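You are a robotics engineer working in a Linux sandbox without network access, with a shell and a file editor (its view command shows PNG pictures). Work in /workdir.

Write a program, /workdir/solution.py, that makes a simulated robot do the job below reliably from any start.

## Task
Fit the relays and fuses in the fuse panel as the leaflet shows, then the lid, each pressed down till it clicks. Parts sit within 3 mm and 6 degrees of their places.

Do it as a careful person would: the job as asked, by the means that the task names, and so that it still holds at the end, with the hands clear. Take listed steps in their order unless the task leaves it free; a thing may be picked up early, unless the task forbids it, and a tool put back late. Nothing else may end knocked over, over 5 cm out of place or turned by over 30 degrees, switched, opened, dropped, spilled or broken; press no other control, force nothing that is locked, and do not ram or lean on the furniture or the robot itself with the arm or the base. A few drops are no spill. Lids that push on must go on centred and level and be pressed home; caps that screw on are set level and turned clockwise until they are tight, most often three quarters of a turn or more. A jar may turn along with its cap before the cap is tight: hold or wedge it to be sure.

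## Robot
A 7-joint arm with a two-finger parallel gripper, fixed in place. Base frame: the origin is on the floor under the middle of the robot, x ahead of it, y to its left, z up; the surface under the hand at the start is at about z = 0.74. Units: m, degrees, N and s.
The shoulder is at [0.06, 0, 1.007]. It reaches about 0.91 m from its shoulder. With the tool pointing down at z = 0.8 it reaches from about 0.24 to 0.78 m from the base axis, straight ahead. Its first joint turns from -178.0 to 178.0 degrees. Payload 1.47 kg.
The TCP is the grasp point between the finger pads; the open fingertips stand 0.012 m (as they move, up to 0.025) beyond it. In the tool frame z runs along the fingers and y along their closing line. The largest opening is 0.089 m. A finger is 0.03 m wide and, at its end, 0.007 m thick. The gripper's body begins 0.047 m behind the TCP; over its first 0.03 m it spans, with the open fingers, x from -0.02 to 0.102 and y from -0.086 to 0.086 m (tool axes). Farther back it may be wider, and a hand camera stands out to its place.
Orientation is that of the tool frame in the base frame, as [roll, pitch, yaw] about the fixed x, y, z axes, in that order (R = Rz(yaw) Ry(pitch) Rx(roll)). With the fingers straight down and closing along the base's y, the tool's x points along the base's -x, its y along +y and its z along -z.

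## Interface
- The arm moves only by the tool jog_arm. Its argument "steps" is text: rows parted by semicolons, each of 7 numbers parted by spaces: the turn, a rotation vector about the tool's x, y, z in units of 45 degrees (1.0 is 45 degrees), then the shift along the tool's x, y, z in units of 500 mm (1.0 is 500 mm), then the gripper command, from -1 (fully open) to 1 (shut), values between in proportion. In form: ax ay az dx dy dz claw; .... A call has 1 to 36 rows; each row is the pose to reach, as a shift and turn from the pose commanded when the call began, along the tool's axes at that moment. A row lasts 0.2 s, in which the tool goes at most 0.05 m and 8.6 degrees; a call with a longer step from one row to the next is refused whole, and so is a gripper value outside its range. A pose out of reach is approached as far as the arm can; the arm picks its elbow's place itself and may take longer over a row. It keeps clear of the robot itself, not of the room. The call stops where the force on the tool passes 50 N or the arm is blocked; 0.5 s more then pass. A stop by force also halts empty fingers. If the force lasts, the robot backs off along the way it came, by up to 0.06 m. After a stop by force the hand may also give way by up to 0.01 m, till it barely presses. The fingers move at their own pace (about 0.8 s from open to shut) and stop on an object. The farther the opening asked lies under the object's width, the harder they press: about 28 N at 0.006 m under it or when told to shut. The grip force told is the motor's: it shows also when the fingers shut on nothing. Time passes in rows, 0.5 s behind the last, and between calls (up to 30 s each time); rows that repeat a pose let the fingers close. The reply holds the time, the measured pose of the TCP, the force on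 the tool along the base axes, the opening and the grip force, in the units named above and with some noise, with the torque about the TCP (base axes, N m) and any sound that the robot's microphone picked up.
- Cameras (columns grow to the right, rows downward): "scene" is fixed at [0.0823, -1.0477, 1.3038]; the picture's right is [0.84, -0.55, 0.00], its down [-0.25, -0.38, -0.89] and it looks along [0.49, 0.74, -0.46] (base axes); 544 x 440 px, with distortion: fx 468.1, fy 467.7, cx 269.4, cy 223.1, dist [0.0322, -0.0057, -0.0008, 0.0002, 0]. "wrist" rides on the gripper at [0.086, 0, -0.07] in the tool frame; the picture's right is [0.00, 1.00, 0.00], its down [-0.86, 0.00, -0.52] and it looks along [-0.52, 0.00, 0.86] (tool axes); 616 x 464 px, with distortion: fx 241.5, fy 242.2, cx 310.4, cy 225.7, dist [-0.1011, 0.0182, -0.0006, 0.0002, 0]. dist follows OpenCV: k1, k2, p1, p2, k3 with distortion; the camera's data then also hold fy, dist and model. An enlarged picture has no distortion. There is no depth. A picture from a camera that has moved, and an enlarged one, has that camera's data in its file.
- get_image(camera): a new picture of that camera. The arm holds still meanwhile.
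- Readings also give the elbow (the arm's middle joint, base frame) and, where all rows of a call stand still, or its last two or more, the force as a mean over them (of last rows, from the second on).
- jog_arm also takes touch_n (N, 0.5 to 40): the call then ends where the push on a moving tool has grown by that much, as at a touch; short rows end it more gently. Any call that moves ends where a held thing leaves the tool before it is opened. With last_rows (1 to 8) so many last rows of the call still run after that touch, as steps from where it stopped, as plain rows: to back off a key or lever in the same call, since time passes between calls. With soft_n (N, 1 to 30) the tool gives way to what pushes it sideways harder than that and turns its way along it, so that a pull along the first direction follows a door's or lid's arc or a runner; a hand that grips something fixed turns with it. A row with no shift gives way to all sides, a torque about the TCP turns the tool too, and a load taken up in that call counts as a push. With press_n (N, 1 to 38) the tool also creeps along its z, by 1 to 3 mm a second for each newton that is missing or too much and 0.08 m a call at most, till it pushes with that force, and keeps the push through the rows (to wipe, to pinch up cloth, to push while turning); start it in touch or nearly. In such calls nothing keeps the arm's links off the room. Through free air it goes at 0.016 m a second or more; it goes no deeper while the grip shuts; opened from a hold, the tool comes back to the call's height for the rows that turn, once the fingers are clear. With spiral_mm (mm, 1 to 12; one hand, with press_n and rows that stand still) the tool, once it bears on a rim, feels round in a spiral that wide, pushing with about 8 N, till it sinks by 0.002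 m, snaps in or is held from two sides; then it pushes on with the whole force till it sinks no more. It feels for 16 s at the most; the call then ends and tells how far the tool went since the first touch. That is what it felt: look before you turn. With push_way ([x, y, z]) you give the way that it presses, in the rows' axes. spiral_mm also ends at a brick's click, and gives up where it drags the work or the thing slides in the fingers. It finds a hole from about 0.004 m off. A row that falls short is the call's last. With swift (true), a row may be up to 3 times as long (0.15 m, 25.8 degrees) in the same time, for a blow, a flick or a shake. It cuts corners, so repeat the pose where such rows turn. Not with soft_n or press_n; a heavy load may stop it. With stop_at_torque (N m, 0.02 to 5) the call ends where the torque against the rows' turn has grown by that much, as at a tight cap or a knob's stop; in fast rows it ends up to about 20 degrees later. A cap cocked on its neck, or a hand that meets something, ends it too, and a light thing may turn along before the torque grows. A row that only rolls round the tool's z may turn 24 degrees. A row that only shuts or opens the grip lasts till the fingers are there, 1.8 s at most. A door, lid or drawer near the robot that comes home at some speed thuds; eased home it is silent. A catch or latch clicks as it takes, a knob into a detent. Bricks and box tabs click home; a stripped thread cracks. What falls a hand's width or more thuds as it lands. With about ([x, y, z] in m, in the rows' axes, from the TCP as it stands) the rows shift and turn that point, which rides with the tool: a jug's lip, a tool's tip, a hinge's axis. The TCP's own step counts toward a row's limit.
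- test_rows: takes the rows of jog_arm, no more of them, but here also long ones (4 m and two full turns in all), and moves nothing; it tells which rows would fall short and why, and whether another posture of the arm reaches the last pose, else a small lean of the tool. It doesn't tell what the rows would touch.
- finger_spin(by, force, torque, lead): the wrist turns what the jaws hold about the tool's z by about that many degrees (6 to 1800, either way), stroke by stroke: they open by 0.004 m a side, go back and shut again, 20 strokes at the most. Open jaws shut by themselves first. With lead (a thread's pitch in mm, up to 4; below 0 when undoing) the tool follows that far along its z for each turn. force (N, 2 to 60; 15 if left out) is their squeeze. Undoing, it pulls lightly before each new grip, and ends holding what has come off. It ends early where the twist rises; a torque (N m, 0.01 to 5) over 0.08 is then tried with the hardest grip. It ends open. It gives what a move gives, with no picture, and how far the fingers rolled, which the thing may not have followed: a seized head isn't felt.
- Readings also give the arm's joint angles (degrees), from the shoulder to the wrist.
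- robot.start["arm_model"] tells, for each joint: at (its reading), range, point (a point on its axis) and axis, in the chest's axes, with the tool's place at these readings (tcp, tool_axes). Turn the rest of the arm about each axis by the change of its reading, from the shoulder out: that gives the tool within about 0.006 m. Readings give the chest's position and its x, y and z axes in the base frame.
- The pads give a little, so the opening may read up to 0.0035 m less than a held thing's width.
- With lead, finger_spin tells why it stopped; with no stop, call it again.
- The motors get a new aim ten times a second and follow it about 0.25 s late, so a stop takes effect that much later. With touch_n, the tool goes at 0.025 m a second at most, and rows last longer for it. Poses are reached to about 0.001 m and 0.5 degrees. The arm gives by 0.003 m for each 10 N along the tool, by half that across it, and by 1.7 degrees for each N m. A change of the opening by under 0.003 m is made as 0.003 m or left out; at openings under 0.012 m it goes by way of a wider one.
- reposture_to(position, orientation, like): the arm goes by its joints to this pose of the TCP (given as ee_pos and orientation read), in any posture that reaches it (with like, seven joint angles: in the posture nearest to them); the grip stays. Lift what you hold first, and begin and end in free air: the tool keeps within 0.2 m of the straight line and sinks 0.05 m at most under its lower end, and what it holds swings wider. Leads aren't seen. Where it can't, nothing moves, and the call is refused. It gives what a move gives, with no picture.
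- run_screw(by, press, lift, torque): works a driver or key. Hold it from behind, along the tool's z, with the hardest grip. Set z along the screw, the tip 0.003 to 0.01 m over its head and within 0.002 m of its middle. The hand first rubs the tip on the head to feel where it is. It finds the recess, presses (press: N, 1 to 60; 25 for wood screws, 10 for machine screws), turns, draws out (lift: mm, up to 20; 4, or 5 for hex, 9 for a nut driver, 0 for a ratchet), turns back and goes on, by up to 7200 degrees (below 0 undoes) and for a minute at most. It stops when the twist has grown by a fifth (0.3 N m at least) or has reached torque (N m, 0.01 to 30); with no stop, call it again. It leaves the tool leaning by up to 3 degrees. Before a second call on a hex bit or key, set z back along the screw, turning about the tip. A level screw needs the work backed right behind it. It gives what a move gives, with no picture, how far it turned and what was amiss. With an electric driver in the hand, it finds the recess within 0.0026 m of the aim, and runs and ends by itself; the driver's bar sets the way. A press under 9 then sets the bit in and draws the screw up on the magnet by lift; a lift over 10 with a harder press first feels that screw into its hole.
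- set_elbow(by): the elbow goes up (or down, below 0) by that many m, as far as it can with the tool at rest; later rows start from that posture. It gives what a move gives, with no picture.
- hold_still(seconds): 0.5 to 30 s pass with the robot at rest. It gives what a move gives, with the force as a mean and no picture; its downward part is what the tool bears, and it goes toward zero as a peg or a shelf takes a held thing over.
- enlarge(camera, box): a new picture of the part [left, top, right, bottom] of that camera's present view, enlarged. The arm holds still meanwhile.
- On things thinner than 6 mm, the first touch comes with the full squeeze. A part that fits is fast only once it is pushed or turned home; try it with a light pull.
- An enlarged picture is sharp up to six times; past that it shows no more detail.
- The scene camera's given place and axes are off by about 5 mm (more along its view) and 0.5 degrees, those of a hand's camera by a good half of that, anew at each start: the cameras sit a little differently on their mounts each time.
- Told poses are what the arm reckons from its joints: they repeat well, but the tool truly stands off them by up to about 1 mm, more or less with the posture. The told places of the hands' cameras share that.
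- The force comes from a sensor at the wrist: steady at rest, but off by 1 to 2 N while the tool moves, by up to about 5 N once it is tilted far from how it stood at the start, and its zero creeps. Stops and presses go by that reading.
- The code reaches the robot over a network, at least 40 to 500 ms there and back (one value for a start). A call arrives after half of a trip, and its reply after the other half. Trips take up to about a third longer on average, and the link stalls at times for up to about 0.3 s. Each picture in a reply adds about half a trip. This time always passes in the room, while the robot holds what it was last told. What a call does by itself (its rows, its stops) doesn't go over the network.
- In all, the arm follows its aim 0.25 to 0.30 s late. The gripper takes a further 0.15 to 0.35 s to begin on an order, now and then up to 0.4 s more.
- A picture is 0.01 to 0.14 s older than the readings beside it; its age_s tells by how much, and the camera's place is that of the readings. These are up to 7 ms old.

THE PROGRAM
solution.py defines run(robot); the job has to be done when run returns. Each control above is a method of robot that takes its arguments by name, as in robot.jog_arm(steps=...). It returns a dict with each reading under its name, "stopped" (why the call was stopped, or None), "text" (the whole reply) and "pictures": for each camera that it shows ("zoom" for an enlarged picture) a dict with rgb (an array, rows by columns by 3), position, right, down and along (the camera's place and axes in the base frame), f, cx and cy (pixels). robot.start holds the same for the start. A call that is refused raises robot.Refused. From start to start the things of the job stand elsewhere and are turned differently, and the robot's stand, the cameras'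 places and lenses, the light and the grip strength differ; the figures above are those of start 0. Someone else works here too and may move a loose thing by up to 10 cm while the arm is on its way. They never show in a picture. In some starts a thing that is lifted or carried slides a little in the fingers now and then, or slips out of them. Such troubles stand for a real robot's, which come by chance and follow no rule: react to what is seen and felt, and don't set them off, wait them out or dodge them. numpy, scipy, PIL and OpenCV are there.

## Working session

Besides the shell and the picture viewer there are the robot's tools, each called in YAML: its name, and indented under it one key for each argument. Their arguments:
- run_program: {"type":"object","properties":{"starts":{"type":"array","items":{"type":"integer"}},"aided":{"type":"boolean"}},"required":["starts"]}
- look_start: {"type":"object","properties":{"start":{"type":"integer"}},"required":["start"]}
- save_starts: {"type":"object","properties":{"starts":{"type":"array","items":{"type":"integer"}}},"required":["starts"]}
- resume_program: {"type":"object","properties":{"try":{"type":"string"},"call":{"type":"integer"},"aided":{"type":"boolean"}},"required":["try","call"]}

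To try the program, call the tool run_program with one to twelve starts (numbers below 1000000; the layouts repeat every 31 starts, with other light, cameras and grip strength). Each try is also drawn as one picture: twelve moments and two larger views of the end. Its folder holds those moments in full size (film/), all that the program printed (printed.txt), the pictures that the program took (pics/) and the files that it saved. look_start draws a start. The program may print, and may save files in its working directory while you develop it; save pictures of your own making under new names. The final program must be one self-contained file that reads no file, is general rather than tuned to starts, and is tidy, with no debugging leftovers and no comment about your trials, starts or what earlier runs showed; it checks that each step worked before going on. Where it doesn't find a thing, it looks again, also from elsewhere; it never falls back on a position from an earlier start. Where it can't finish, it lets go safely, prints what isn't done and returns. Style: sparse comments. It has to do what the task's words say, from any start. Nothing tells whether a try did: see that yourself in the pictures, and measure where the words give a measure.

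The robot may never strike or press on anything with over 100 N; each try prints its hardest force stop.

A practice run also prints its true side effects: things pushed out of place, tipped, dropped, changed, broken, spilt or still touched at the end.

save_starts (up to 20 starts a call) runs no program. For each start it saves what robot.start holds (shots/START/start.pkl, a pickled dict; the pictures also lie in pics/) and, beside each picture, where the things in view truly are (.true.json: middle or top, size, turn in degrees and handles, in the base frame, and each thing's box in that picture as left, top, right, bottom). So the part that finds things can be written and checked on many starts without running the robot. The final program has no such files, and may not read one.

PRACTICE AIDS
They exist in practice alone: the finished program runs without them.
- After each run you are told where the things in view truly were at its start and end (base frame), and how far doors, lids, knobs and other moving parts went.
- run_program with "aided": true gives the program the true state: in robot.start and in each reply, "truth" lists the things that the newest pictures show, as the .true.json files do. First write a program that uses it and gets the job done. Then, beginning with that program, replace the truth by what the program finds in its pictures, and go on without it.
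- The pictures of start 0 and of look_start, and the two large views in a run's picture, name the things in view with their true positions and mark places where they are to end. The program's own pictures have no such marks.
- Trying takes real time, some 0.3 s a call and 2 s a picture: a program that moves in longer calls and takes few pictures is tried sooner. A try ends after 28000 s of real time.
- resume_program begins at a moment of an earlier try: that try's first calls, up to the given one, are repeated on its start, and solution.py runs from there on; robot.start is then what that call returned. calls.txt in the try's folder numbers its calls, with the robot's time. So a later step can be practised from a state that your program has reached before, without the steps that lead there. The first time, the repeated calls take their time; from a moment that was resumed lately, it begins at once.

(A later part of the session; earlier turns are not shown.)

View /workdir/v/a.png

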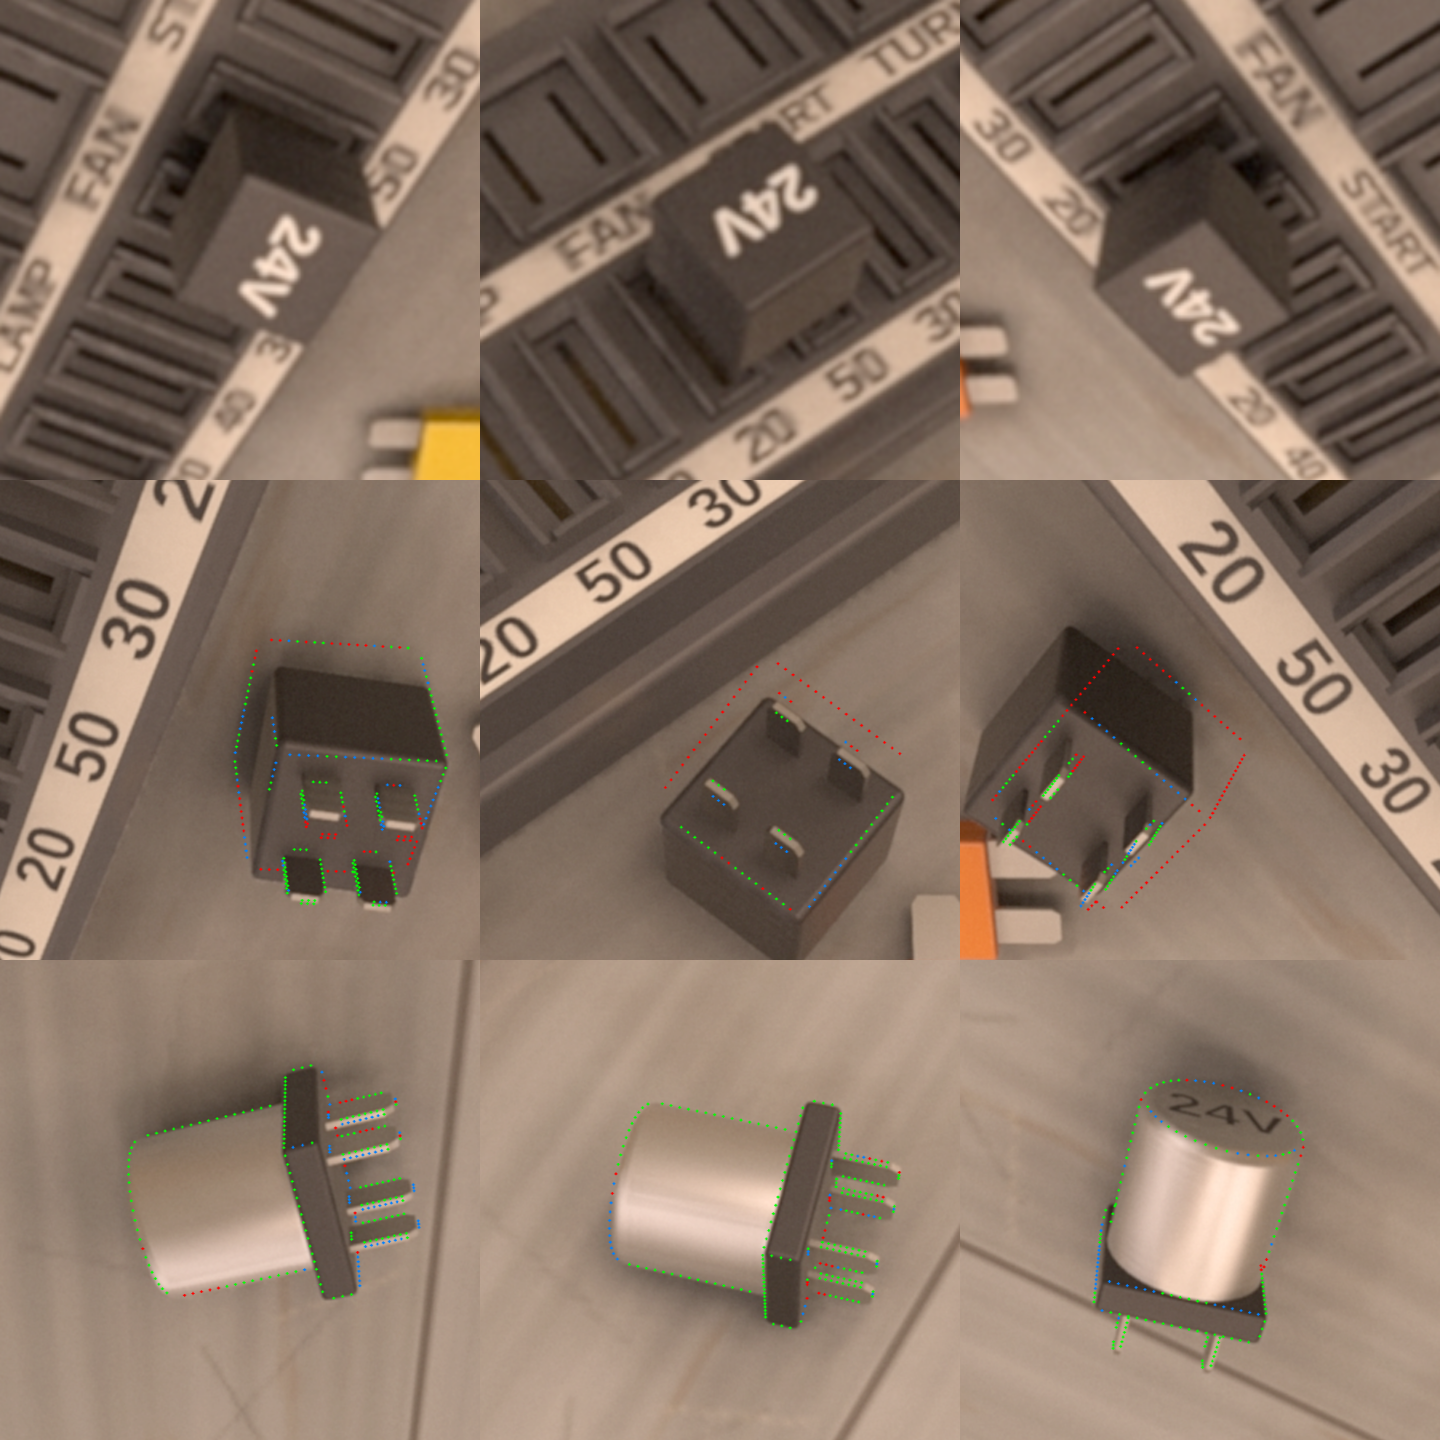

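```bash
cd /workdir && wc -l src/* && cat src/a_base.py src/b_vision.py
```

```text
   208 src/a_base.py
   338 src/b_vision.py
   146 src/c_things.py
    74 src/d_room.py
   250 src/e_arm.py
   132 src/f_finding.py
   219 src/g_parts.py
   287 src/h_eyes.py
   248 src/i_plans.py
   273 src/j_hands.py
   111 src/z_job.py
  2286 total
"""Fit the relays, the fuses and the lid of the fuse panel."""
import heapq
import itertools

import cv2
import numpy as np
from scipy.optimize import least_squares
from scipy.spatial.transform import Rotation

MM = 0.001
EX, EY, EZ = np.eye(3)


# ---------------------------------------------------------------- geometry

def skew(v):
    return np.array([[0.0, -v[2], v[1]], [v[2], 0.0, -v[0]], [-v[1], v[0], 0.0]])


def rotation(vector):
    angle = np.sqrt(vector[0] ** 2 + vector[1] ** 2 + vector[2] ** 2)
    if angle < 1e-12:
        return np.eye(3)
    k = skew(np.asarray(vector) / angle)
    return np.eye(3) + np.sin(angle) * k + (1 - np.cos(angle)) * k @ k


def rotvec(matrix):
    return Rotation.from_matrix(matrix).as_rotvec()


def pose(position=(0, 0, 0), matrix=None):
    out = np.eye(4)
    out[:3, 3] = position
    if matrix is not None:
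        out[:3, :3] = matrix
    return out


def shift(x=0.0, y=0.0, z=0.0):
    return pose((x, y, z))


def turn(axis, degrees):
    return pose(matrix=rotation(np.asarray(axis) * np.radians(degrees)))


def inverse(t):
    return pose(-t[:3, :3].T @ t[:3, 3], t[:3, :3].T)


def apply(t, points):
    return np.asarray(points) @ t[:3, :3].T + t[:3, 3]


def unit(v):
    return np.asarray(v) / max(np.linalg.norm(v), 1e-12)


def heading(v):
    return np.degrees(np.arctan2(v[1], v[0]))


def wrap(degrees, period=360.0):
    return (degrees + period / 2) % period - period / 2


def gap(a, b):
    """Distance and angle in degrees between two poses."""
    cosine = (np.trace(a[:3, :3].T @ b[:3, :3]) - 1) / 2
    return np.linalg.norm(a[:3, 3] - b[:3, 3]), np.degrees(np.arccos(np.clip(cosine, -1, 1)))


def blend(a, b, share):
    step = rotvec(a[:3, :3].T @ b[:3, :3])
    return pose(a[:3, 3] + share * (b[:3, 3] - a[:3, 3]), a[:3, :3] @ rotation(share * step))


def tool_down(position, yaw, lean=0.0):
    """Fingers down, camera toward `yaw`; a positive lean lifts the camera's side."""
    return pose(position) @ turn(EZ, yaw) @ turn(EY, -lean) @ turn(EX, 180)


NO_BOXES = np.zeros((0, 15))


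def boxes(place, ranges):
    """Rows of centre, half sizes and axes, for boxes given by their ranges in mm."""
    ranges = np.array(ranges, float) * MM
    axes = np.tile(place[:3, :3].T.ravel(), (len(ranges), 1))
    return np.c_[apply(place, ranges.mean(2)), (ranges[:, :, 1] - ranges[:, :, 0]) / 2, axes]


def separation(a, b, near=0.03):
    """For each box of a, a lower bound of its distance to the boxes of b; it is tight up to `near`."""
    between = b[None, :, :3] - a[:, None, :3]
    rough = (np.linalg.norm(between, axis=2) - np.linalg.norm(a[:, 3:6], axis=1)[:, None]
             - np.linalg.norm(b[:, 3:6], axis=1))
    i, j = np.nonzero(rough < near)
    u, v = a[i, 6:].reshape(-1, 3, 3), b[j, 6:].reshape(-1, 3, 3)
    crossed = np.cross(u[:, :, None], v[:, None]).reshape(-1, 9, 3)
    ways = np.concatenate([u, v, crossed], 1)
    ways = ways / np.maximum(np.linalg.norm(ways, axis=2, keepdims=True), 1e-3)
    spans = sum(np.abs(ways @ axes.transpose(0, 2, 1)) @ half[:, :, None]
                for axes, half in ((u, a[i, 3:6]), (v, b[j, 3:6])))
    rough[i, j] = (np.abs(ways @ between[i, j][:, :, None]) - spans).max((1, 2), initial=-1)
    return rough.min(1, initial=1.0)


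def lowest(rows):
    return rows[:, 2] - (np.abs(rows[:, 8::3]) * rows[:, 3:6]).sum(1)


def link(a, b, radius):
    way = unit(b - a)
    side = unit(np.cross(way, EZ + 0.01 * EX))
    return np.r_[(a + b) / 2, np.linalg.norm(b - a) / 2 + radius / 2, radius, radius, way, side, np.cross(way, side)]


def grown(rows, margin):
    return np.c_[rows[:, :3], np.maximum(rows[:, 3:6] + margin, 1e-5), rows[:, 6:]]


def behind(rows, eye, points):
    """Which points these boxes hide from an eye."""
    if not len(points):
        return np.zeros(0, bool)
    rays = points - eye
    way = unit(rays.mean(0))
    spread = np.linalg.norm(np.cross(rays, way), axis=1).max()
    rows = rows[np.linalg.norm(np.cross(rows[:, :3] - eye, way), axis=1) < spread + np.linalg.norm(rows[:, 3:6], axis=1)]
    axes, half = rows[:, 6:].reshape(-1, 3, 3), rows[:, 3:6, None]
    middle, rays = axes @ (rows[:, :3] - eye)[:, :, None], axes @ rays.T
    rays[np.abs(rays) < 1e-9] = 1e-9
    t1, t2 = (middle - half) / rays, (middle + half) / rays
    near, far = np.minimum(t1, t2).max(1), np.maximum(t1, t2).min(1)
    return ((near < far) & (near < 1 - 1e-3) & (far > 0)).any(0)


# -------------------------------------------------------------- kinematics

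class Kinematics:
    def __init__(self, start):
        model = start["arm_model"]
        chest = pose(start["chest position"], np.array(start["chest axes"]).T)
        self.at = np.radians(model["at"])
        self.low, self.high = np.radians(model["range"]).T
        self.points = apply(chest, model["point"])
        self.axes = np.array([unit(chest[:3, :3] @ a) for a in model["axis"]])
        tool = Rotation.from_matrix(np.array(model["tool_axes"]).T).as_matrix()
        self.tool = chest @ pose(model["tcp"], tool)
        self.shoulder = self.points[0]
        self.cross = np.array([skew(a) for a in self.axes])
        self.cross2 = self.cross @ self.cross

    def forward(self, q):
        """Tool pose, and each joint's point and axis."""
        d = (q - self.at)[:, None, None]
        turns = np.eye(3) + np.sin(d) * self.cross + (1 - np.cos(d)) * self.cross2
        r, t = np.eye(3), np.zeros(3)
        points, axes = np.empty((7, 3)), np.empty((7, 3))
        for i in range(7):
            points[i], axes[i] = r @ self.points[i] + t, r @ self.axes[i]
            r = r @ turns[i]
            t = points[i] - r @ self.points[i]
        return pose(t, r) @ self.tool, points, axes

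    def solve(self, target, seed, rounds=40):
        """Joint angles near the seed that reach the target, or None."""
        q = np.array(seed, float)
        margin = np.radians(4)
        low, high = self.low + margin, self.high - margin
        low[3] = np.radians(27)
        for _ in range(rounds):
            tool, points, axes = self.forward(q)
            miss = np.r_[target[:3, 3] - tool[:3, 3], 0.3 * rotvec(target[:3, :3] @ tool[:3, :3].T)]
            if miss @ miss < 1e-7:
                return q
            jac = np.vstack([np.cross(axes, tool[:3, 3] - points).T, 0.3 * axes.T])
            free = np.array([1, 1, 0.3, 1, 1, 1, 1.0])
            for _ in range(2):
                step = free * (jac.T @ np.linalg.solve((jac * free) @ jac.T + 1e-4 * np.eye(6), miss))
                stuck = ((q <= low) & (step < 0)) | ((q >= high) & (step > 0))
                if not stuck.any():
                    break
                free[stuck] = 0
            q = np.clip(q + step * min(1, 0.5 / max(np.abs(step).max(), 1e-9)), low, high)
        return None

    def postures(self, target):
        """Elbow-up postures that reach the target, the roomiest first."""
        wrist = apply(target, (0, 0, -0.247)) - self.shoulder
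        reach = np.linalg.norm(wrist)
        if reach > 0.73:
            return []
        bearing = heading(wrist)
        last = wrap(bearing - heading(target[:3, 0] + 0.01 * target[:3, 2]))
        arm = np.interp(reach, [0.3, 0.5, 0.7], [-15, 15, 55]), np.interp(reach, [0.3, 0.5, 0.7], [130, 95, 40])
        found = []
        for roll in [last] + [last - 360 * np.sign(last)] * bool(abs(last) > 110):
            seed = np.radians([bearing, arm[0], 0, arm[1], 0, 70, np.clip(roll, -160, 160)])
            q = self.solve(target, seed)
            if q is not None and abs(q[2]) < np.radians(60):
                found.append(q)
        return sorted(found, key=lambda q: -self.room(q))

    def room(self, q):
        return np.degrees(np.minimum(q - self.low, self.high - q).min())


# ------------------------------------------------------------------ camera

CAMERA = pose((0.086, 0, -0.0706), np.array([[0, 1, 0], [-0.8563, 0, -0.5165], [-0.5165, 0, 0.8563]]).T)


class View:
    """One picture of the wrist camera; `mount` corrects the told camera pose.

    `screens` are boxes that hide what lies behind them; `heed` may tell how much each pixel's edges count.
    """

    def __init__(self, picture, mount):
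        self.rgb = np.asarray(picture["rgb"], np.float32)
        axes = np.array([picture["right"], picture["down"], picture["along"]]).T
        self.told = pose(picture["position"], Rotation.from_matrix(axes).as_matrix())
        self.mount = mount
        self.focal = np.array([picture["f"], picture.get("fy", picture["f"])])
        self.centre = np.array([picture["cx"], picture["cy"]])
        self.dist = np.array(picture.get("dist", np.zeros(5)), float)
        self.size = np.array(self.rgb.shape[1::-1])
        self.screens = NO_BOXES
        self.heed = None
        self.cache = {}

    @property
    def camera(self):
        return self.told @ self.mount

    def pixels(self, points):
        """Pixels of points that are given in the camera's frame."""
        xy = points[..., :2] / np.maximum(points[..., 2:], 1e-3)
        if self.dist.any():
            k1, k2, p1, p2, k3 = self.dist
            x, y = xy[..., 0], xy[..., 1]
            r2 = np.minimum(x * x + y * y, 4.0)
            k = 1 + r2 * (k1 + r2 * (k2 + r2 * k3))
            xy = np.stack([x * k + 2 * p1 * x * y + p2 * (r2 + 2 * x * x),
                           y * k + 2 * p2 * x * y + p1 * (r2 + 2 * y * y)], -1)
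        return xy * self.focal + self.centre

    def project(self, points):
        return self.pixels(apply(inverse(self.camera), points))

    def crosswise(self, point):
        """Two ways that run across the line of sight to a point."""
        sight = unit(point - self.camera[:3, 3])
        side = unit(np.cross(self.camera[:3, 1], sight))
        return np.array([side, np.cross(sight, side)])

    def inside(self, pixels, border=0):
        return np.all((pixels >= border) & (pixels <= self.size - 1 - border), -1)

    def on_plane(self, pixels, height):
        """Where the rays through these pixels meet a level plane."""
        matrix = np.array([[self.focal[0], 0, self.centre[0]], [0, self.focal[1], self.centre[1]], [0, 0, 1]])
        xy = cv2.undistortPoints(np.array(pixels, float).reshape(-1, 1, 2), matrix, self.dist)[:, 0]
        camera = self.camera
        rays = np.c_[xy, np.ones(len(xy))] @ camera[:3, :3].T
        return camera[:3, 3] + rays * (height - camera[2, 3]) / np.minimum(rays[:, 2:], -1e-3)

    def colours(self, pixels, image=None):
        image = self.rgb if image is None else image
        grid = pixels.astype(np.float32).reshape(len(pixels), -1, 2)
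        out = cv2.remap(image, grid, None, cv2.INTER_LINEAR, borderMode=cv2.BORDER_REPLICATE)
        return out.reshape(pixels.shape[:-1] + image.shape[2:])

    def slopes(self, blur):
        """The blurred picture, and its gradients along the columns and the rows."""
        blur = max(round(2 * blur) / 2, 0.5)
        if blur not in self.cache:
            soft = cv2.GaussianBlur(self.rgb, (0, 0), blur)
            gain = np.hypot(blur, 1.0) / 8
            self.cache[blur] = soft, *(cv2.Sobel(soft, cv2.CV_32F, *order, scale=gain) for order in ((1, 0), (0, 1)))
        return self.cache[blur]

    def hidden(self, points):
        return behind(self.screens, self.camera[:3, 3], points)

    def screen(self, *rows):
        self.screens = np.concatenate([self.screens, *rows])

    def heeded(self, pixels):
        return 1.0 if self.heed is None else self.colours(pixels, self.heed)


# ------------------------------------------------------------------ shapes

BRIGHT, DARK, EITHER = np.ones(3), -np.ones(3), np.zeros(3)


def spaced(half, step):
    count = max(int(round(2 * half / step)), 1)
    return (np.arange(count) + 0.5) * 2 * half / count - half


def rounded_edges(eye, points, tangents, a, b, radius):
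    """Where edges between the faces a and b show: points, tangents, outward ways, and which are creases."""
    sight = eye - points
    sight /= np.linalg.norm(sight, axis=1, keepdims=True)
    normals = np.cross(tangents, sight)
    normals /= np.linalg.norm(normals, axis=1, keepdims=True) + 1e-12
    na, nb = (normals * a).sum(1), (normals * b).sum(1)
    normals *= np.sign(na + nb + 1e-12)[:, None]
    crease = np.minimum((sight * a).sum(1), (sight * b).sum(1)) > 0.2
    keep = crease | (na * nb >= 0)
    points = points + radius * np.where(crease[:, None], (a + b) / 2 ** 0.5, normals)
    return points[keep], tangents[keep], normals[keep], crease[keep]


class Block:
    """A box with rounded edges, given by its ranges in mm."""

    def __init__(self, x, y, z, tint=EITHER, radius=0.0, trim=0.0, step=1.5, weight=1.0, floor=True):
        low, high = np.array([x, y, z], float).T * MM
        self.middle, self.half = (low + high) / 2, (high - low) / 2
        self.tint, self.radius, self.weight = tint, radius * MM, weight
        core = self.half - self.radius
        rows = []
        for i, j, k in ((0, 1, 2), (1, 2, 0), (2, 0, 1)):
            if core[i] - trim * MM < 0.6 * MM:
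                continue
            for along, sj, sk in itertools.product(spaced(core[i] - trim * MM, step * MM), (-1, 1), (-1, 1)):
                t, a, b = np.eye(3)[i], sj * np.eye(3)[j], sk * np.eye(3)[k]
                if floor or a[2] + b[2] >= 0:
                    rows.append([self.middle + along * t + core[j] * a + core[k] * b, t, a, b])
        self.rim = np.array(rows).reshape(-1, 4, 3).transpose(1, 0, 2)

    def outline(self, eye):
        return rounded_edges(eye, *self.rim, self.radius)

    def blocks(self, eye, points):
        rays = points - eye
        rays[np.abs(rays) < 1e-9] = 1e-9
        half = np.maximum(self.half - 0.3 * self.radius, 1e-5)
        t1, t2 = (self.middle - half - eye) / rays, (self.middle + half - eye) / rays
        near, far = np.minimum(t1, t2).max(1), np.maximum(t1, t2).min(1)
        return (near < far) & (near < 1 - 1e-3) & (far > 0)


class Can(Block):
    """An upright cylinder with a rounded top."""

    def __init__(self, radius, z, rounding):
        super().__init__((-radius, radius), (-radius, radius), z, radius=rounding)
        self.girth = radius * MM

    def outline(self, eye):
        bearing = np.arctan2(eye[1], eye[0])
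        spread = np.arccos(min(self.girth / (np.hypot(eye[0], eye[1]) + 1e-9), 1))
        heights = self.middle[2] + spaced(self.half[2] - self.radius, 1.5 * MM)
        sides = np.repeat([bearing - spread, bearing + spread], len(heights))
        out = np.c_[np.cos(sides), np.sin(sides), 0 * sides]
        wall = (self.girth * out + np.outer(np.tile(heights, 2), EZ), np.tile(EZ, (len(out), 1)), out,
                np.zeros(len(out), bool))
        ring = np.arange(48) * np.pi / 24
        radial = np.c_[np.cos(ring), np.sin(ring), 0 * ring]
        rim = (self.girth - self.radius) * radial + (self.middle[2] + self.half[2] - self.radius) * EZ
        top = rounded_edges(eye, rim, np.cross(EZ, radial), radial, np.tile(EZ, (48, 1)), self.radius)
        return [np.concatenate(pair) for pair in zip(wall, top)]

    def blocks(self, eye, points):
        rays = points - eye
        rays[np.abs(rays) < 1e-9] = 1e-9
        a, b = (rays[:, :2] ** 2).sum(1), rays[:, :2] @ eye[:2]
        root = np.sqrt(np.maximum(b * b - a * (eye[:2] @ eye[:2] - (self.girth - 0.3 * self.radius) ** 2), 0))
        z1, z2 = [(self.middle[2] + s * (self.half[2] - 0.3 * self.radius) - eye[2]) / rays[:, 2] for s in (-1, 1)]
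        near = np.maximum((-b - root) / a, np.minimum(z1, z2))
        far = np.minimum((-b + root) / a, np.maximum(z1, z2))
        return (near < far) & (near < 1 - 1e-3) & (far > 0)


class Patch:
    """A level rectangle that is brighter or darker than what surrounds it."""

    def __init__(self, x, y, z, tint, step=2.0, weight=1.0):
        low, high = np.array([x, y, (z, z)], float).T * MM
        middle, half = (low + high) / 2, (high - low) / 2
        self.tint, self.radius, self.weight = tint, 0.0, weight
        rows = []
        for i, sign in itertools.product((0, 1), (-1, 1)):
            t, out = np.eye(3)[i], sign * np.eye(3)[1 - i]
            for along in spaced(half[i] - 0.6 * MM, min(step * MM, half[i] / 3 + 0.4 * MM)):
                rows.append([middle + along * t + half[1 - i] * out, t, out])
        self.rim = np.array(rows).transpose(1, 0, 2)

    def outline(self, eye):
        return *self.rim, np.zeros(self.rim.shape[1], bool)

    def blocks(self, eye, points):
        return np.zeros(len(points), bool)


def agreement(fall, colour, tints):
    """How well colour steps go with the expected tint, from 0 to 1."""
    ratio = fall / (colour + 15)
    signed = (ratio * tints[:, None]).sum(2) / (np.linalg.norm(tints, axis=1)[:, None] + 1e-9)
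    return np.where(tints.any(1)[:, None], np.clip(5 * signed / (np.linalg.norm(ratio, axis=2) + 1e-6), 0, 1), 1)


class Outline:
    """The visible edges of a shape at a pose, as samples in one view."""

    def __init__(self, view, shape, place):
        local = inverse(view.camera) @ place
        eye = inverse(local)[:3, 3]
        pieces = [solid.outline(eye) for solid in shape]
        points, tangents, normals, crease = (np.concatenate(v) for v in zip(*pieces))
        owner = np.repeat(np.arange(len(shape)), [len(p[0]) for p in pieces])
        seen = apply(local, points)
        pixels = view.pixels(seen)
        along = view.pixels(apply(local, points + MM * tangents)) - pixels
        outward = view.pixels(apply(local, points + MM * normals)) - pixels
        length = np.linalg.norm(along, axis=1)
        scale = view.focal[0] * MM / np.maximum(seen[:, 2], 0.01)
        keep = (seen[:, 2] > 0.03) & view.inside(pixels, 3) & (length > 0.25 * scale)
        for i, solid in enumerate(shape):
            if not isinstance(solid, Patch):
                keep &= (owner == i) | ~solid.blocks(eye, points + 0.2 * MM * normals)
        keep[keep] = ~view.hidden(apply(place, points[keep]))
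        across = np.c_[along[:, 1], -along[:, 0]] / (length[:, None] + 1e-9)
        across *= np.where((across * outward).sum(1) < 0, -1, 1)[:, None]
        self.points, self.pixels, self.across = points[keep], pixels[keep], across[keep]
        self.owner, self.scale, self.crease = owner[keep], scale[keep], crease[keep]
        self.tints = np.array([solid.tint for solid in shape])[self.owner] * ~self.crease[:, None]
        self.blur = np.array([solid.radius / MM for solid in shape])[self.owner] * self.crease
        self.weights = np.array([solid.weight for solid in shape])[self.owner] * np.where(self.crease, 0.5, 1)
        self.weights *= np.minimum(length / scale, 1)[keep]

    def find_edges(self, view, reach):
        """Offset in pixels from each sample to the edge within `reach` mm, and that edge's strength."""
        reach = np.maximum((reach + 0.5 * self.blur) * self.scale, 1.5)[:, None]
        span = int(np.ceil(np.median(reach) * 1.3)) + 4
        steps = np.arange(-span, span + 1.0)
        side = np.c_[-self.across[:, 1], self.across[:, 0]] * np.clip(0.35 * self.scale, 0.5, 2.0)[:, None]
        line = self.pixels[:, None] + steps[:, None] * self.across[:, None]
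        profile = sum(view.colours(line + k * side[:, None]) for k in (-2, -1, 0, 1, 2)) / 5
        fall = (profile[:, :-4] + 2 * profile[:, 1:-3] - 2 * profile[:, 3:-1] - profile[:, 4:]) / 6
        power, gate = np.linalg.norm(fall, axis=2), agreement(fall, profile[:, 2:-2], self.tints)
        left, mid, right = power[:, :-2], power[:, 1:-1], power[:, 2:]
        steps = steps[3:-3]
        strength = (mid * gate[:, 1:-1]) * ((mid >= left) & (mid >= right)) * view.heeded(line[:, 3:-3])
        best = (strength / (strength + 12) * np.exp(-0.5 * (steps / reach) ** 2)).argmax(1)
        at = np.arange(len(best)), best
        bend = np.minimum(left[at] - 2 * mid[at] + right[at], -1e-6)
        return steps[best] + np.clip(0.5 * (left[at] - right[at]) / bend, -0.5, 0.5), strength[at]


def edge_scores(view, shape, place, ways, offsets, step, most):
    """How well an outline lies on edges when it is slid by these offsets, in mm along two ways."""
    line = Outline(view, shape, place)
    if len(line.points) < 12:
        return np.zeros(len(offsets))
    some = np.linspace(0, len(line.points) - 1, min(most, len(line.points))).astype(int)
    points, pixels, across = apply(place, line.points[some]), line.pixels[some], line.across[some]
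    rates = np.stack([view.project(points + MM * np.asarray(way)) - pixels for way in ways], 1)
    spots = pixels[:, None] + offsets @ rates
    colour, columns, rows = (view.colours(spots, image) for image in view.slopes(0.6 * step * np.median(line.scale)))
    ax, ay = across.T.astype(np.float32)[:, :, None, None]
    fall = -(columns * ax + rows * ay)
    strength = np.linalg.norm(fall, axis=2) * agreement(fall, colour, line.tints[some].astype(np.float32))
    strength = np.maximum(strength - np.linalg.norm(columns * ay - rows * ax, axis=2), 0) * view.heeded(spots)
    return line.weights[some] @ (strength / (strength + 6) - 0.25) * len(line.points) / len(some)


def sweep(view, shape, place, ways, span, step=1.0, most=90):
    """Slides an outline up to `span` mm along two ways; gives its best score and pose."""
    ticks = np.arange(-span, span + step / 2, step)
    offsets = np.stack(np.meshgrid(ticks, ticks), -1).reshape(-1, 2)
    scores = edge_scores(view, shape, place, ways, offsets, step, most)
    if not scores.any():
        return 0.0, place
    return scores.max(), shift(*(offsets[scores.argmax()] * MM) @ np.asarray(ways)) @ place


class Fit:
    """Fits parameters so that outlines lie on picture edges.

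    `scene(x)` lists (view, shape, pose) for the parameters x, which start at zero;
    `spread` is how far each of them is believed to stray.
    """

    def __init__(self, scene, spread, reaches=(2.5, 1.5, 1.0, 0.6, 0.4), faint=3.0):
        spread = np.array(spread, float)
        self.x = np.zeros(len(spread))
        self.support, self.evidence, self.seen = 0.0, 0.0, 0
        for reach in reaches:
            marks = []
            for view, shape, place in scene(self.x):
                line = Outline(view, shape, place)
                if len(line.points) < 3:
                    marks.append(None)
                    continue
                offset, strength = line.find_edges(view, reach)
                marks.append((line, line.pixels + offset[:, None] * line.across, strength))
            if not any(marks):
                return

            def misses(x):
                return np.concatenate([
                    ((view.project(apply(place, m[0].points)) - m[1]) * m[0].across).sum(1) / m[0].scale
                    for (view, _, place), m in zip(scene(x), marks) if m])

            found = [m for m in marks if m]
            strength = np.concatenate([m[2] for m in found])
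            weights = np.concatenate([m[0].weights for m in found])
            pixel = np.concatenate([1 / m[0].scale for m in found])
            blur = np.concatenate([m[0].blur for m in found])
            trust = strength ** 2 / (strength ** 2 + faint ** 2)
            miss = misses(self.x)
            jac = np.array([(misses(self.x + 1e-3 * s * e) - miss) / 1e-3
                            for s, e in zip(spread, np.eye(len(spread)))]).T
            noise = 0.25 + 0.5 * pixel + blur
            step = np.zeros(len(spread))
            for _ in range(4):
                soft = np.maximum(0.4 * reach, 0.5 * pixel) + blur
                w = weights * trust / (1 + ((miss + jac @ step) / soft) ** 2) / noise ** 2
                normal = (jac.T * w) @ jac + np.eye(len(spread))
                step = -np.linalg.solve(normal, jac.T @ (w * miss) + self.x / spread)
            self.x = self.x + step * spread
        hits = trust * (np.abs(miss + jac @ step) < 0.25 + 0.6 * pixel + 0.7 * blur)
        self.support, self.seen = (weights * hits).sum() / weights.sum(), len(hits)
        self.evidence = (weights * (hits - 0.4)).sum()


def twist(x):
    return pose(x[:3], rotation(x[3:6]))


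def slide(x):
    """A small move on a level surface: x, y, turn, z."""
    return pose((x[0], x[1], x[3]), rotation(x[2] * EZ))


def about(point, move):
    """The same move, turning about a point."""
    return pose(point) @ move @ pose(-np.asarray(point))
```

```bash
cd /workdir && cat src/c_things.py src/d_room.py
```

```text
# ------------------------------------------------------------------ things
# A part's frame: origin under its body, z up, x along its slots.

TABLE = 0.74
HALF_TURN = turn(EZ, 180)
TINTS = {"yellow": (0.5, 0.3, -0.8), "orange": (0.7, -0.1, -0.6), "red": (0.8, -0.4, -0.4),
         "green": (-0.6, 0.8, -0.2), "blue": (-0.6, -0.2, 0.8), "purple": (0.0, -0.8, 0.5),
         "black": DARK, "white": EITHER, "flasher": EITHER, "fuse": EITHER, "relay": EITHER}
HUES = {"red": 0, "orange": 23, "yellow": 49, "green": 135, "blue": 222, "purple": 265}
FUSES = ("yellow", "orange", "red", "green", "blue", "fuse")
FAMILIES = ("fuse", "relay", "flasher")
FUSE_BLADE, RELAY_BLADE = 12.5, 11.0


def blades(xs, ys, width, length):
    return [Block((x - width / 2, x + width / 2), (y - 0.5, y + 0.5), (-length, 0), radius=0.3, trim=1.3, step=1.0)
            for x in xs for y in ys]


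def part_shape(kind):
    tint = np.array(TINTS[kind])
    if kind in FUSES:
        return [Block((-14, 14), (-4, 4), (0, 20), tint, 0.7),
                Block((-14.5, 14.5), (-4.6, 4.6), (19, 22), tint, 0.3, floor=False), *blades((-8, 8), (0,), 8, FUSE_BLADE)]
    pins = blades((-6, 6), (-8, 8), 6.3, RELAY_BLADE)
    if kind == "flasher":
        return [Block((-14, 14), (-14, 14), (0, 6), DARK, 0.8), Can(13.5, (6, 32.3), 2.0), *pins]
    return [Block((-14, 14), (-14, 14), (0, 27.3), tint, 1.6), *pins]


SHAPES = {kind: part_shape(kind) for kind in TINTS}


def family_of(kind):
    return "fuse" if kind in FUSES else kind if kind == "flasher" else "relay"


def name_of(kind):
    return kind if kind == "lid" else kind + (" fuse" if kind in FUSES else " relay")


class Part:
    """`floor` is the height that the fingertips feel for beside it, `seat` its height over its socket when home."""

    floor, seat, radius = TABLE, 0.0, 0.05

    def __init__(self, kind, place):
        self.kind, self.name, self.place, self.shape = kind, name_of(kind), place, SHAPES[kind]
        self.fuse = kind in FUSES
        self.sockets = FUSE_SOCKETS if self.fuse else RELAY_SOCKETS
        self.blade = (FUSE_BLADE if self.fuse else RELAY_BLADE) * MM
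        self.height = (22 if self.fuse else 32 if kind == "flasher" else 27) * MM
        self.half = np.array((14.5, 4.5) if self.fuse else (14, 14)) * MM
        self.pivot = self.height / 2 * EZ
        (a, b), (c, d) = self.half / MM, (12, 0.5) if self.fuse else (9.2, 8.5)
        self.ranges = [((-a, a), (-b, b), (0, self.height / MM)), ((-c, c), (-d, d), (-self.blade / MM, 0))]
        self.corners = np.array([corner for box in self.ranges for corner in itertools.product(*box)]) * MM

    @property
    def middle(self):
        return apply(self.place, self.pivot)

    @property
    def upright(self):
        return self.place[2, 2] > 0.97

    @property
    def lying(self):
        return max(abs(self.place[2, 1]), 0 if self.fuse else abs(self.place[2, 0])) > 0.99

    @property
    def top(self):
        return apply(self.place, self.corners[:8])[:, 2].max()

    @property
    def level(self):
        """How low the fingertips may go beside it."""
        bottom = apply(self.place, self.corners[:8])[:, 2].min()
        return TABLE if bottom < TABLE + 3 * MM else bottom + 2 * MM

    def laid(self, spot, yaw, roll=0):
        """Its pose on its side on the table, with its top toward `yaw`."""
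        place = turn(EZ, yaw + 90) @ turn(EX, 90) @ turn(EZ, roll) @ shift(z=-self.height / 2)
        return shift(spot[0], spot[1], TABLE + self.half[1]) @ place


# The panel's frame: origin in the middle of its deck, x from the fuses to the relays.
DECK_HEIGHT, RACK_HEIGHT = 35 * MM, 16 * MM
FUSE_SOCKETS = [shift(-24 * MM, (88 - 22 * k) * MM) for k in range(9)]
RELAY_SOCKETS = [shift(27 * MM, (82 - 41 * k) * MM) for k in range(5)]
RACK_SLOTS = ([shift(-35 * MM, (72 - 36 * k) * MM) for k in range(5)]
              + [shift(35 * MM, (54 - 36 * k) * MM) for k in range(4)])
RACK_PAIRS = [shift(0, 60 * k * MM) for k in range(-2, 3)]

# The leaflet's steps: the kind of part and its socket, counted from the left.
STEPS = [("black", 0), ("black", 2), ("flasher", 4), ("purple", 3), ("white", 1), ("yellow", 1), ("yellow", 4),
         ("yellow", 7), ("green", 3), ("green", 6), ("orange", 2), ("orange", 8), ("red", 5), ("blue", 0)]


def slots(places, length, offsets=(0,)):
    return [Patch((x - length / 2, x + length / 2), (y + d - 1.33, y + d + 1.33), 0, DARK)
            for x, y in (p[:2, 3] / MM for p in places) for d in offsets]


STRIPS = [Patch((x - 5, x + 5), (-105, 105), 0.3, BRIGHT) for x in (-49.5, 3.5)]
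PANEL = STRIPS + slots(FUSE_SOCKETS, 26.3) + slots(RELAY_SOCKETS, 20.9, (-8, 8))
FUSE_RACK = [Patch((-60.2, 60.2), (-95.5, 95.5), 0, EITHER, weight=0.3)] + slots(RACK_SLOTS, 26.3)
RELAY_RACK = [Patch((-25, 25), (-145.5, 145.5), 0, EITHER, weight=0.3)] + slots(RACK_PAIRS, 20.9, (-8, 8))
LID = [Block((-59.5, 59.5), (-113.5, 113.5), (0, 60), step=4, weight=0.3),
       Block((-7, 7), (-30, 30), (60, 74), DARK, 1.5)]
LEAFLET = [Patch((0, 297), (-210, 210), 0, BRIGHT, step=5)]
RIMS = [(*ranges, (0, 4.5))
        for places, a, b in ((FUSE_SOCKETS, 15.5, 5.5), (RELAY_SOCKETS, 15, 15))
        for x, y in (p[:2, 3] / MM for p in places)
        for ranges in (((x - a - 2, x + a + 2), (y - b - 2, y - b)), ((x - a - 2, x + a + 2), (y + b, y + b + 2)),
                       ((x - a - 2, x - a), (y - b, y + b)), ((x + a, x + a + 2), (y - b, y + b)))]


class Lid:
    kind = name = "lid"
    shape, sockets = LID, [np.eye(4)]
    ranges = [((-59.5, 59.5), (-113.5, 113.5), (0, 60)), ((-7, 7), (-30, 30), (60, 74))]
    height, pivot = 74 * MM, 67 * MM * EZ
    floor, seat, radius = TABLE + 60 * MM, -15 * MM, 0.14

    def __init__(self, place):
        self.place = place


def fingertip(width):
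    """How far the fingertips stand beyond the TCP at this opening."""
    return np.interp(width / MM, [0, 15, 29, 45, 60, 70, 80, 89], [24.9, 25.5, 25.3, 24, 21.6, 19.3, 16, 12]) * MM


def hand_ranges(width):
    """The hand as boxes in the tool frame, in mm: pads first, the camera last."""
    w, tip = width / 2 / MM, fingertip(width) / MM
    link = min(w + 52, 87)
    return [((-15, 15), (w, w + 7), (tip - 45, tip)), ((-15, 15), (-w - 7, -w), (tip - 45, tip)),
            ((-9, 9), (w + 7, w + 14), (tip - 45, tip - 13)), ((-9, 9), (-w - 14, -w - 7), (tip - 45, tip - 13)),
            ((-15, 15), (w, w + 22), (tip - 60, tip - 40)), ((-15, 15), (-w - 22, -w), (tip - 60, tip - 40)),
            ((-15, 15), (-link, link), (-85, tip - 55)), ((-27, 27), (-52, 52), (-80, -42)),
            ((-37, 37), (-52, 52), (-225, -80)), ((-57, -30), (-17, 17), (-130, -81)),
            ((30, 85), (-8, 8), (-128, -88)), ((72, 108), (-15, 15), (-107, -61))]


# -------------------------------------------------------------------- room

CRUISE, SKIM = 0.092, 0.03
CABLE = np.array([(56, -60, -22), (100, -60, -25), (148, -108, -28), (163, -260, -28), (225, -332, -28),
                  (600, -335, -28)]) * MM
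RANGES = {"panel": [((-60, 60), (-114, 114), (-35, -11)), ((-56, 56), (-110, 110), (-12, 0)),
                    ((-42, 44), (-100, 100), (0, 5)), ((-14, 14), (-134, 134), (-35, -24))],
          "fuse rack": [((-60.2, 60.2), (-95.5, 95.5), (-16, 0))],
          "relay rack": [((-25, 25), (-145.5, 145.5), (-16, 0))],
          "leaflet": [((-5, 302), (-215, 215), (-130, 4))],
          "lid": Lid.ranges}


class Room:
    """What is known to stand on the table: poses of the large things, loose parts and seated parts."""

    def __init__(self):
        self.things, self.parts, self.seated = {}, [], []

    def add(self, thing):
        if thing.kind == "lid":
            self.things["lid"] = thing.place
        else:
            self.parts.append(thing)

    def remove(self, thing):
        self.things.pop(thing.kind, None)
        self.parts = [part for part in self.parts if part is not thing]

    def large_boxes(self, *without):
        rows = [boxes(place, RANGES[name]) for name, place in self.things.items() if name not in without]
        if "panel" in self.things:
            cable = apply(self.things["panel"], CABLE)
            rows.append([link(a, b, 7 * MM) for a, b in zip(cable, cable[1:])])
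        return np.concatenate([NO_BOXES] + rows)

    def small_boxes(self, *without):
        rows = [boxes(part.place, part.ranges) for part in self.parts + self.seated if part not in without]
        return np.concatenate([NO_BOXES] + rows)

    def boxes(self, *without):
        return np.r_[self.large_boxes(*without), self.small_boxes(*without)]

    def over(self, name, point, margin=0.0):
        """Whether a point lies over the panel, a rack or the lid."""
        (_, x), (_, y), _ = RANGES[name][0]
        return name in self.things and bool(
            np.all(np.abs(apply(inverse(self.things[name]), point)[:2]) < np.array([x, y]) * MM + margin))

    def holds(self, part):
        """Whether a part has room at its pose, and something to rest on."""
        whole = boxes(part.place, part.ranges)
        solid = np.r_[boxes(self.things["panel"], RANGES["panel"][:2]), self.large_boxes("panel"), self.small_boxes(part)]
        body = grown(whole[:1], -3 * MM)
        return (lowest(body)[0] > TABLE - MM and separation(body, solid)[0] > 0
                and min(lowest(whole).min() - TABLE, separation(whole, self.boxes(part)).min()) < 3 * MM)


def hand_boxes(tool, width, load=None):
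    """The hand's boxes, and after them those of its load."""
    hand = boxes(tool, hand_ranges(width))
    return hand if load is None else np.r_[hand, boxes(tool @ load[0], load[1])]


def clearance(tool, width, obstacles, load=None):
    """The room round the hand and its load; the fingertips may be down at the table."""
    return min(separation(hand_boxes(tool, width, load), obstacles).min(), lowest(hand_boxes(tool, width)[4:]).min() - TABLE)


def lifted(tool, load=None):
    """The same pose, raised till the hand and its load pass over the things on the table."""
    return shift(z=max(TABLE + CRUISE - lowest(hand_boxes(tool, 0.03, load)).min(), 0)) @ tool
```

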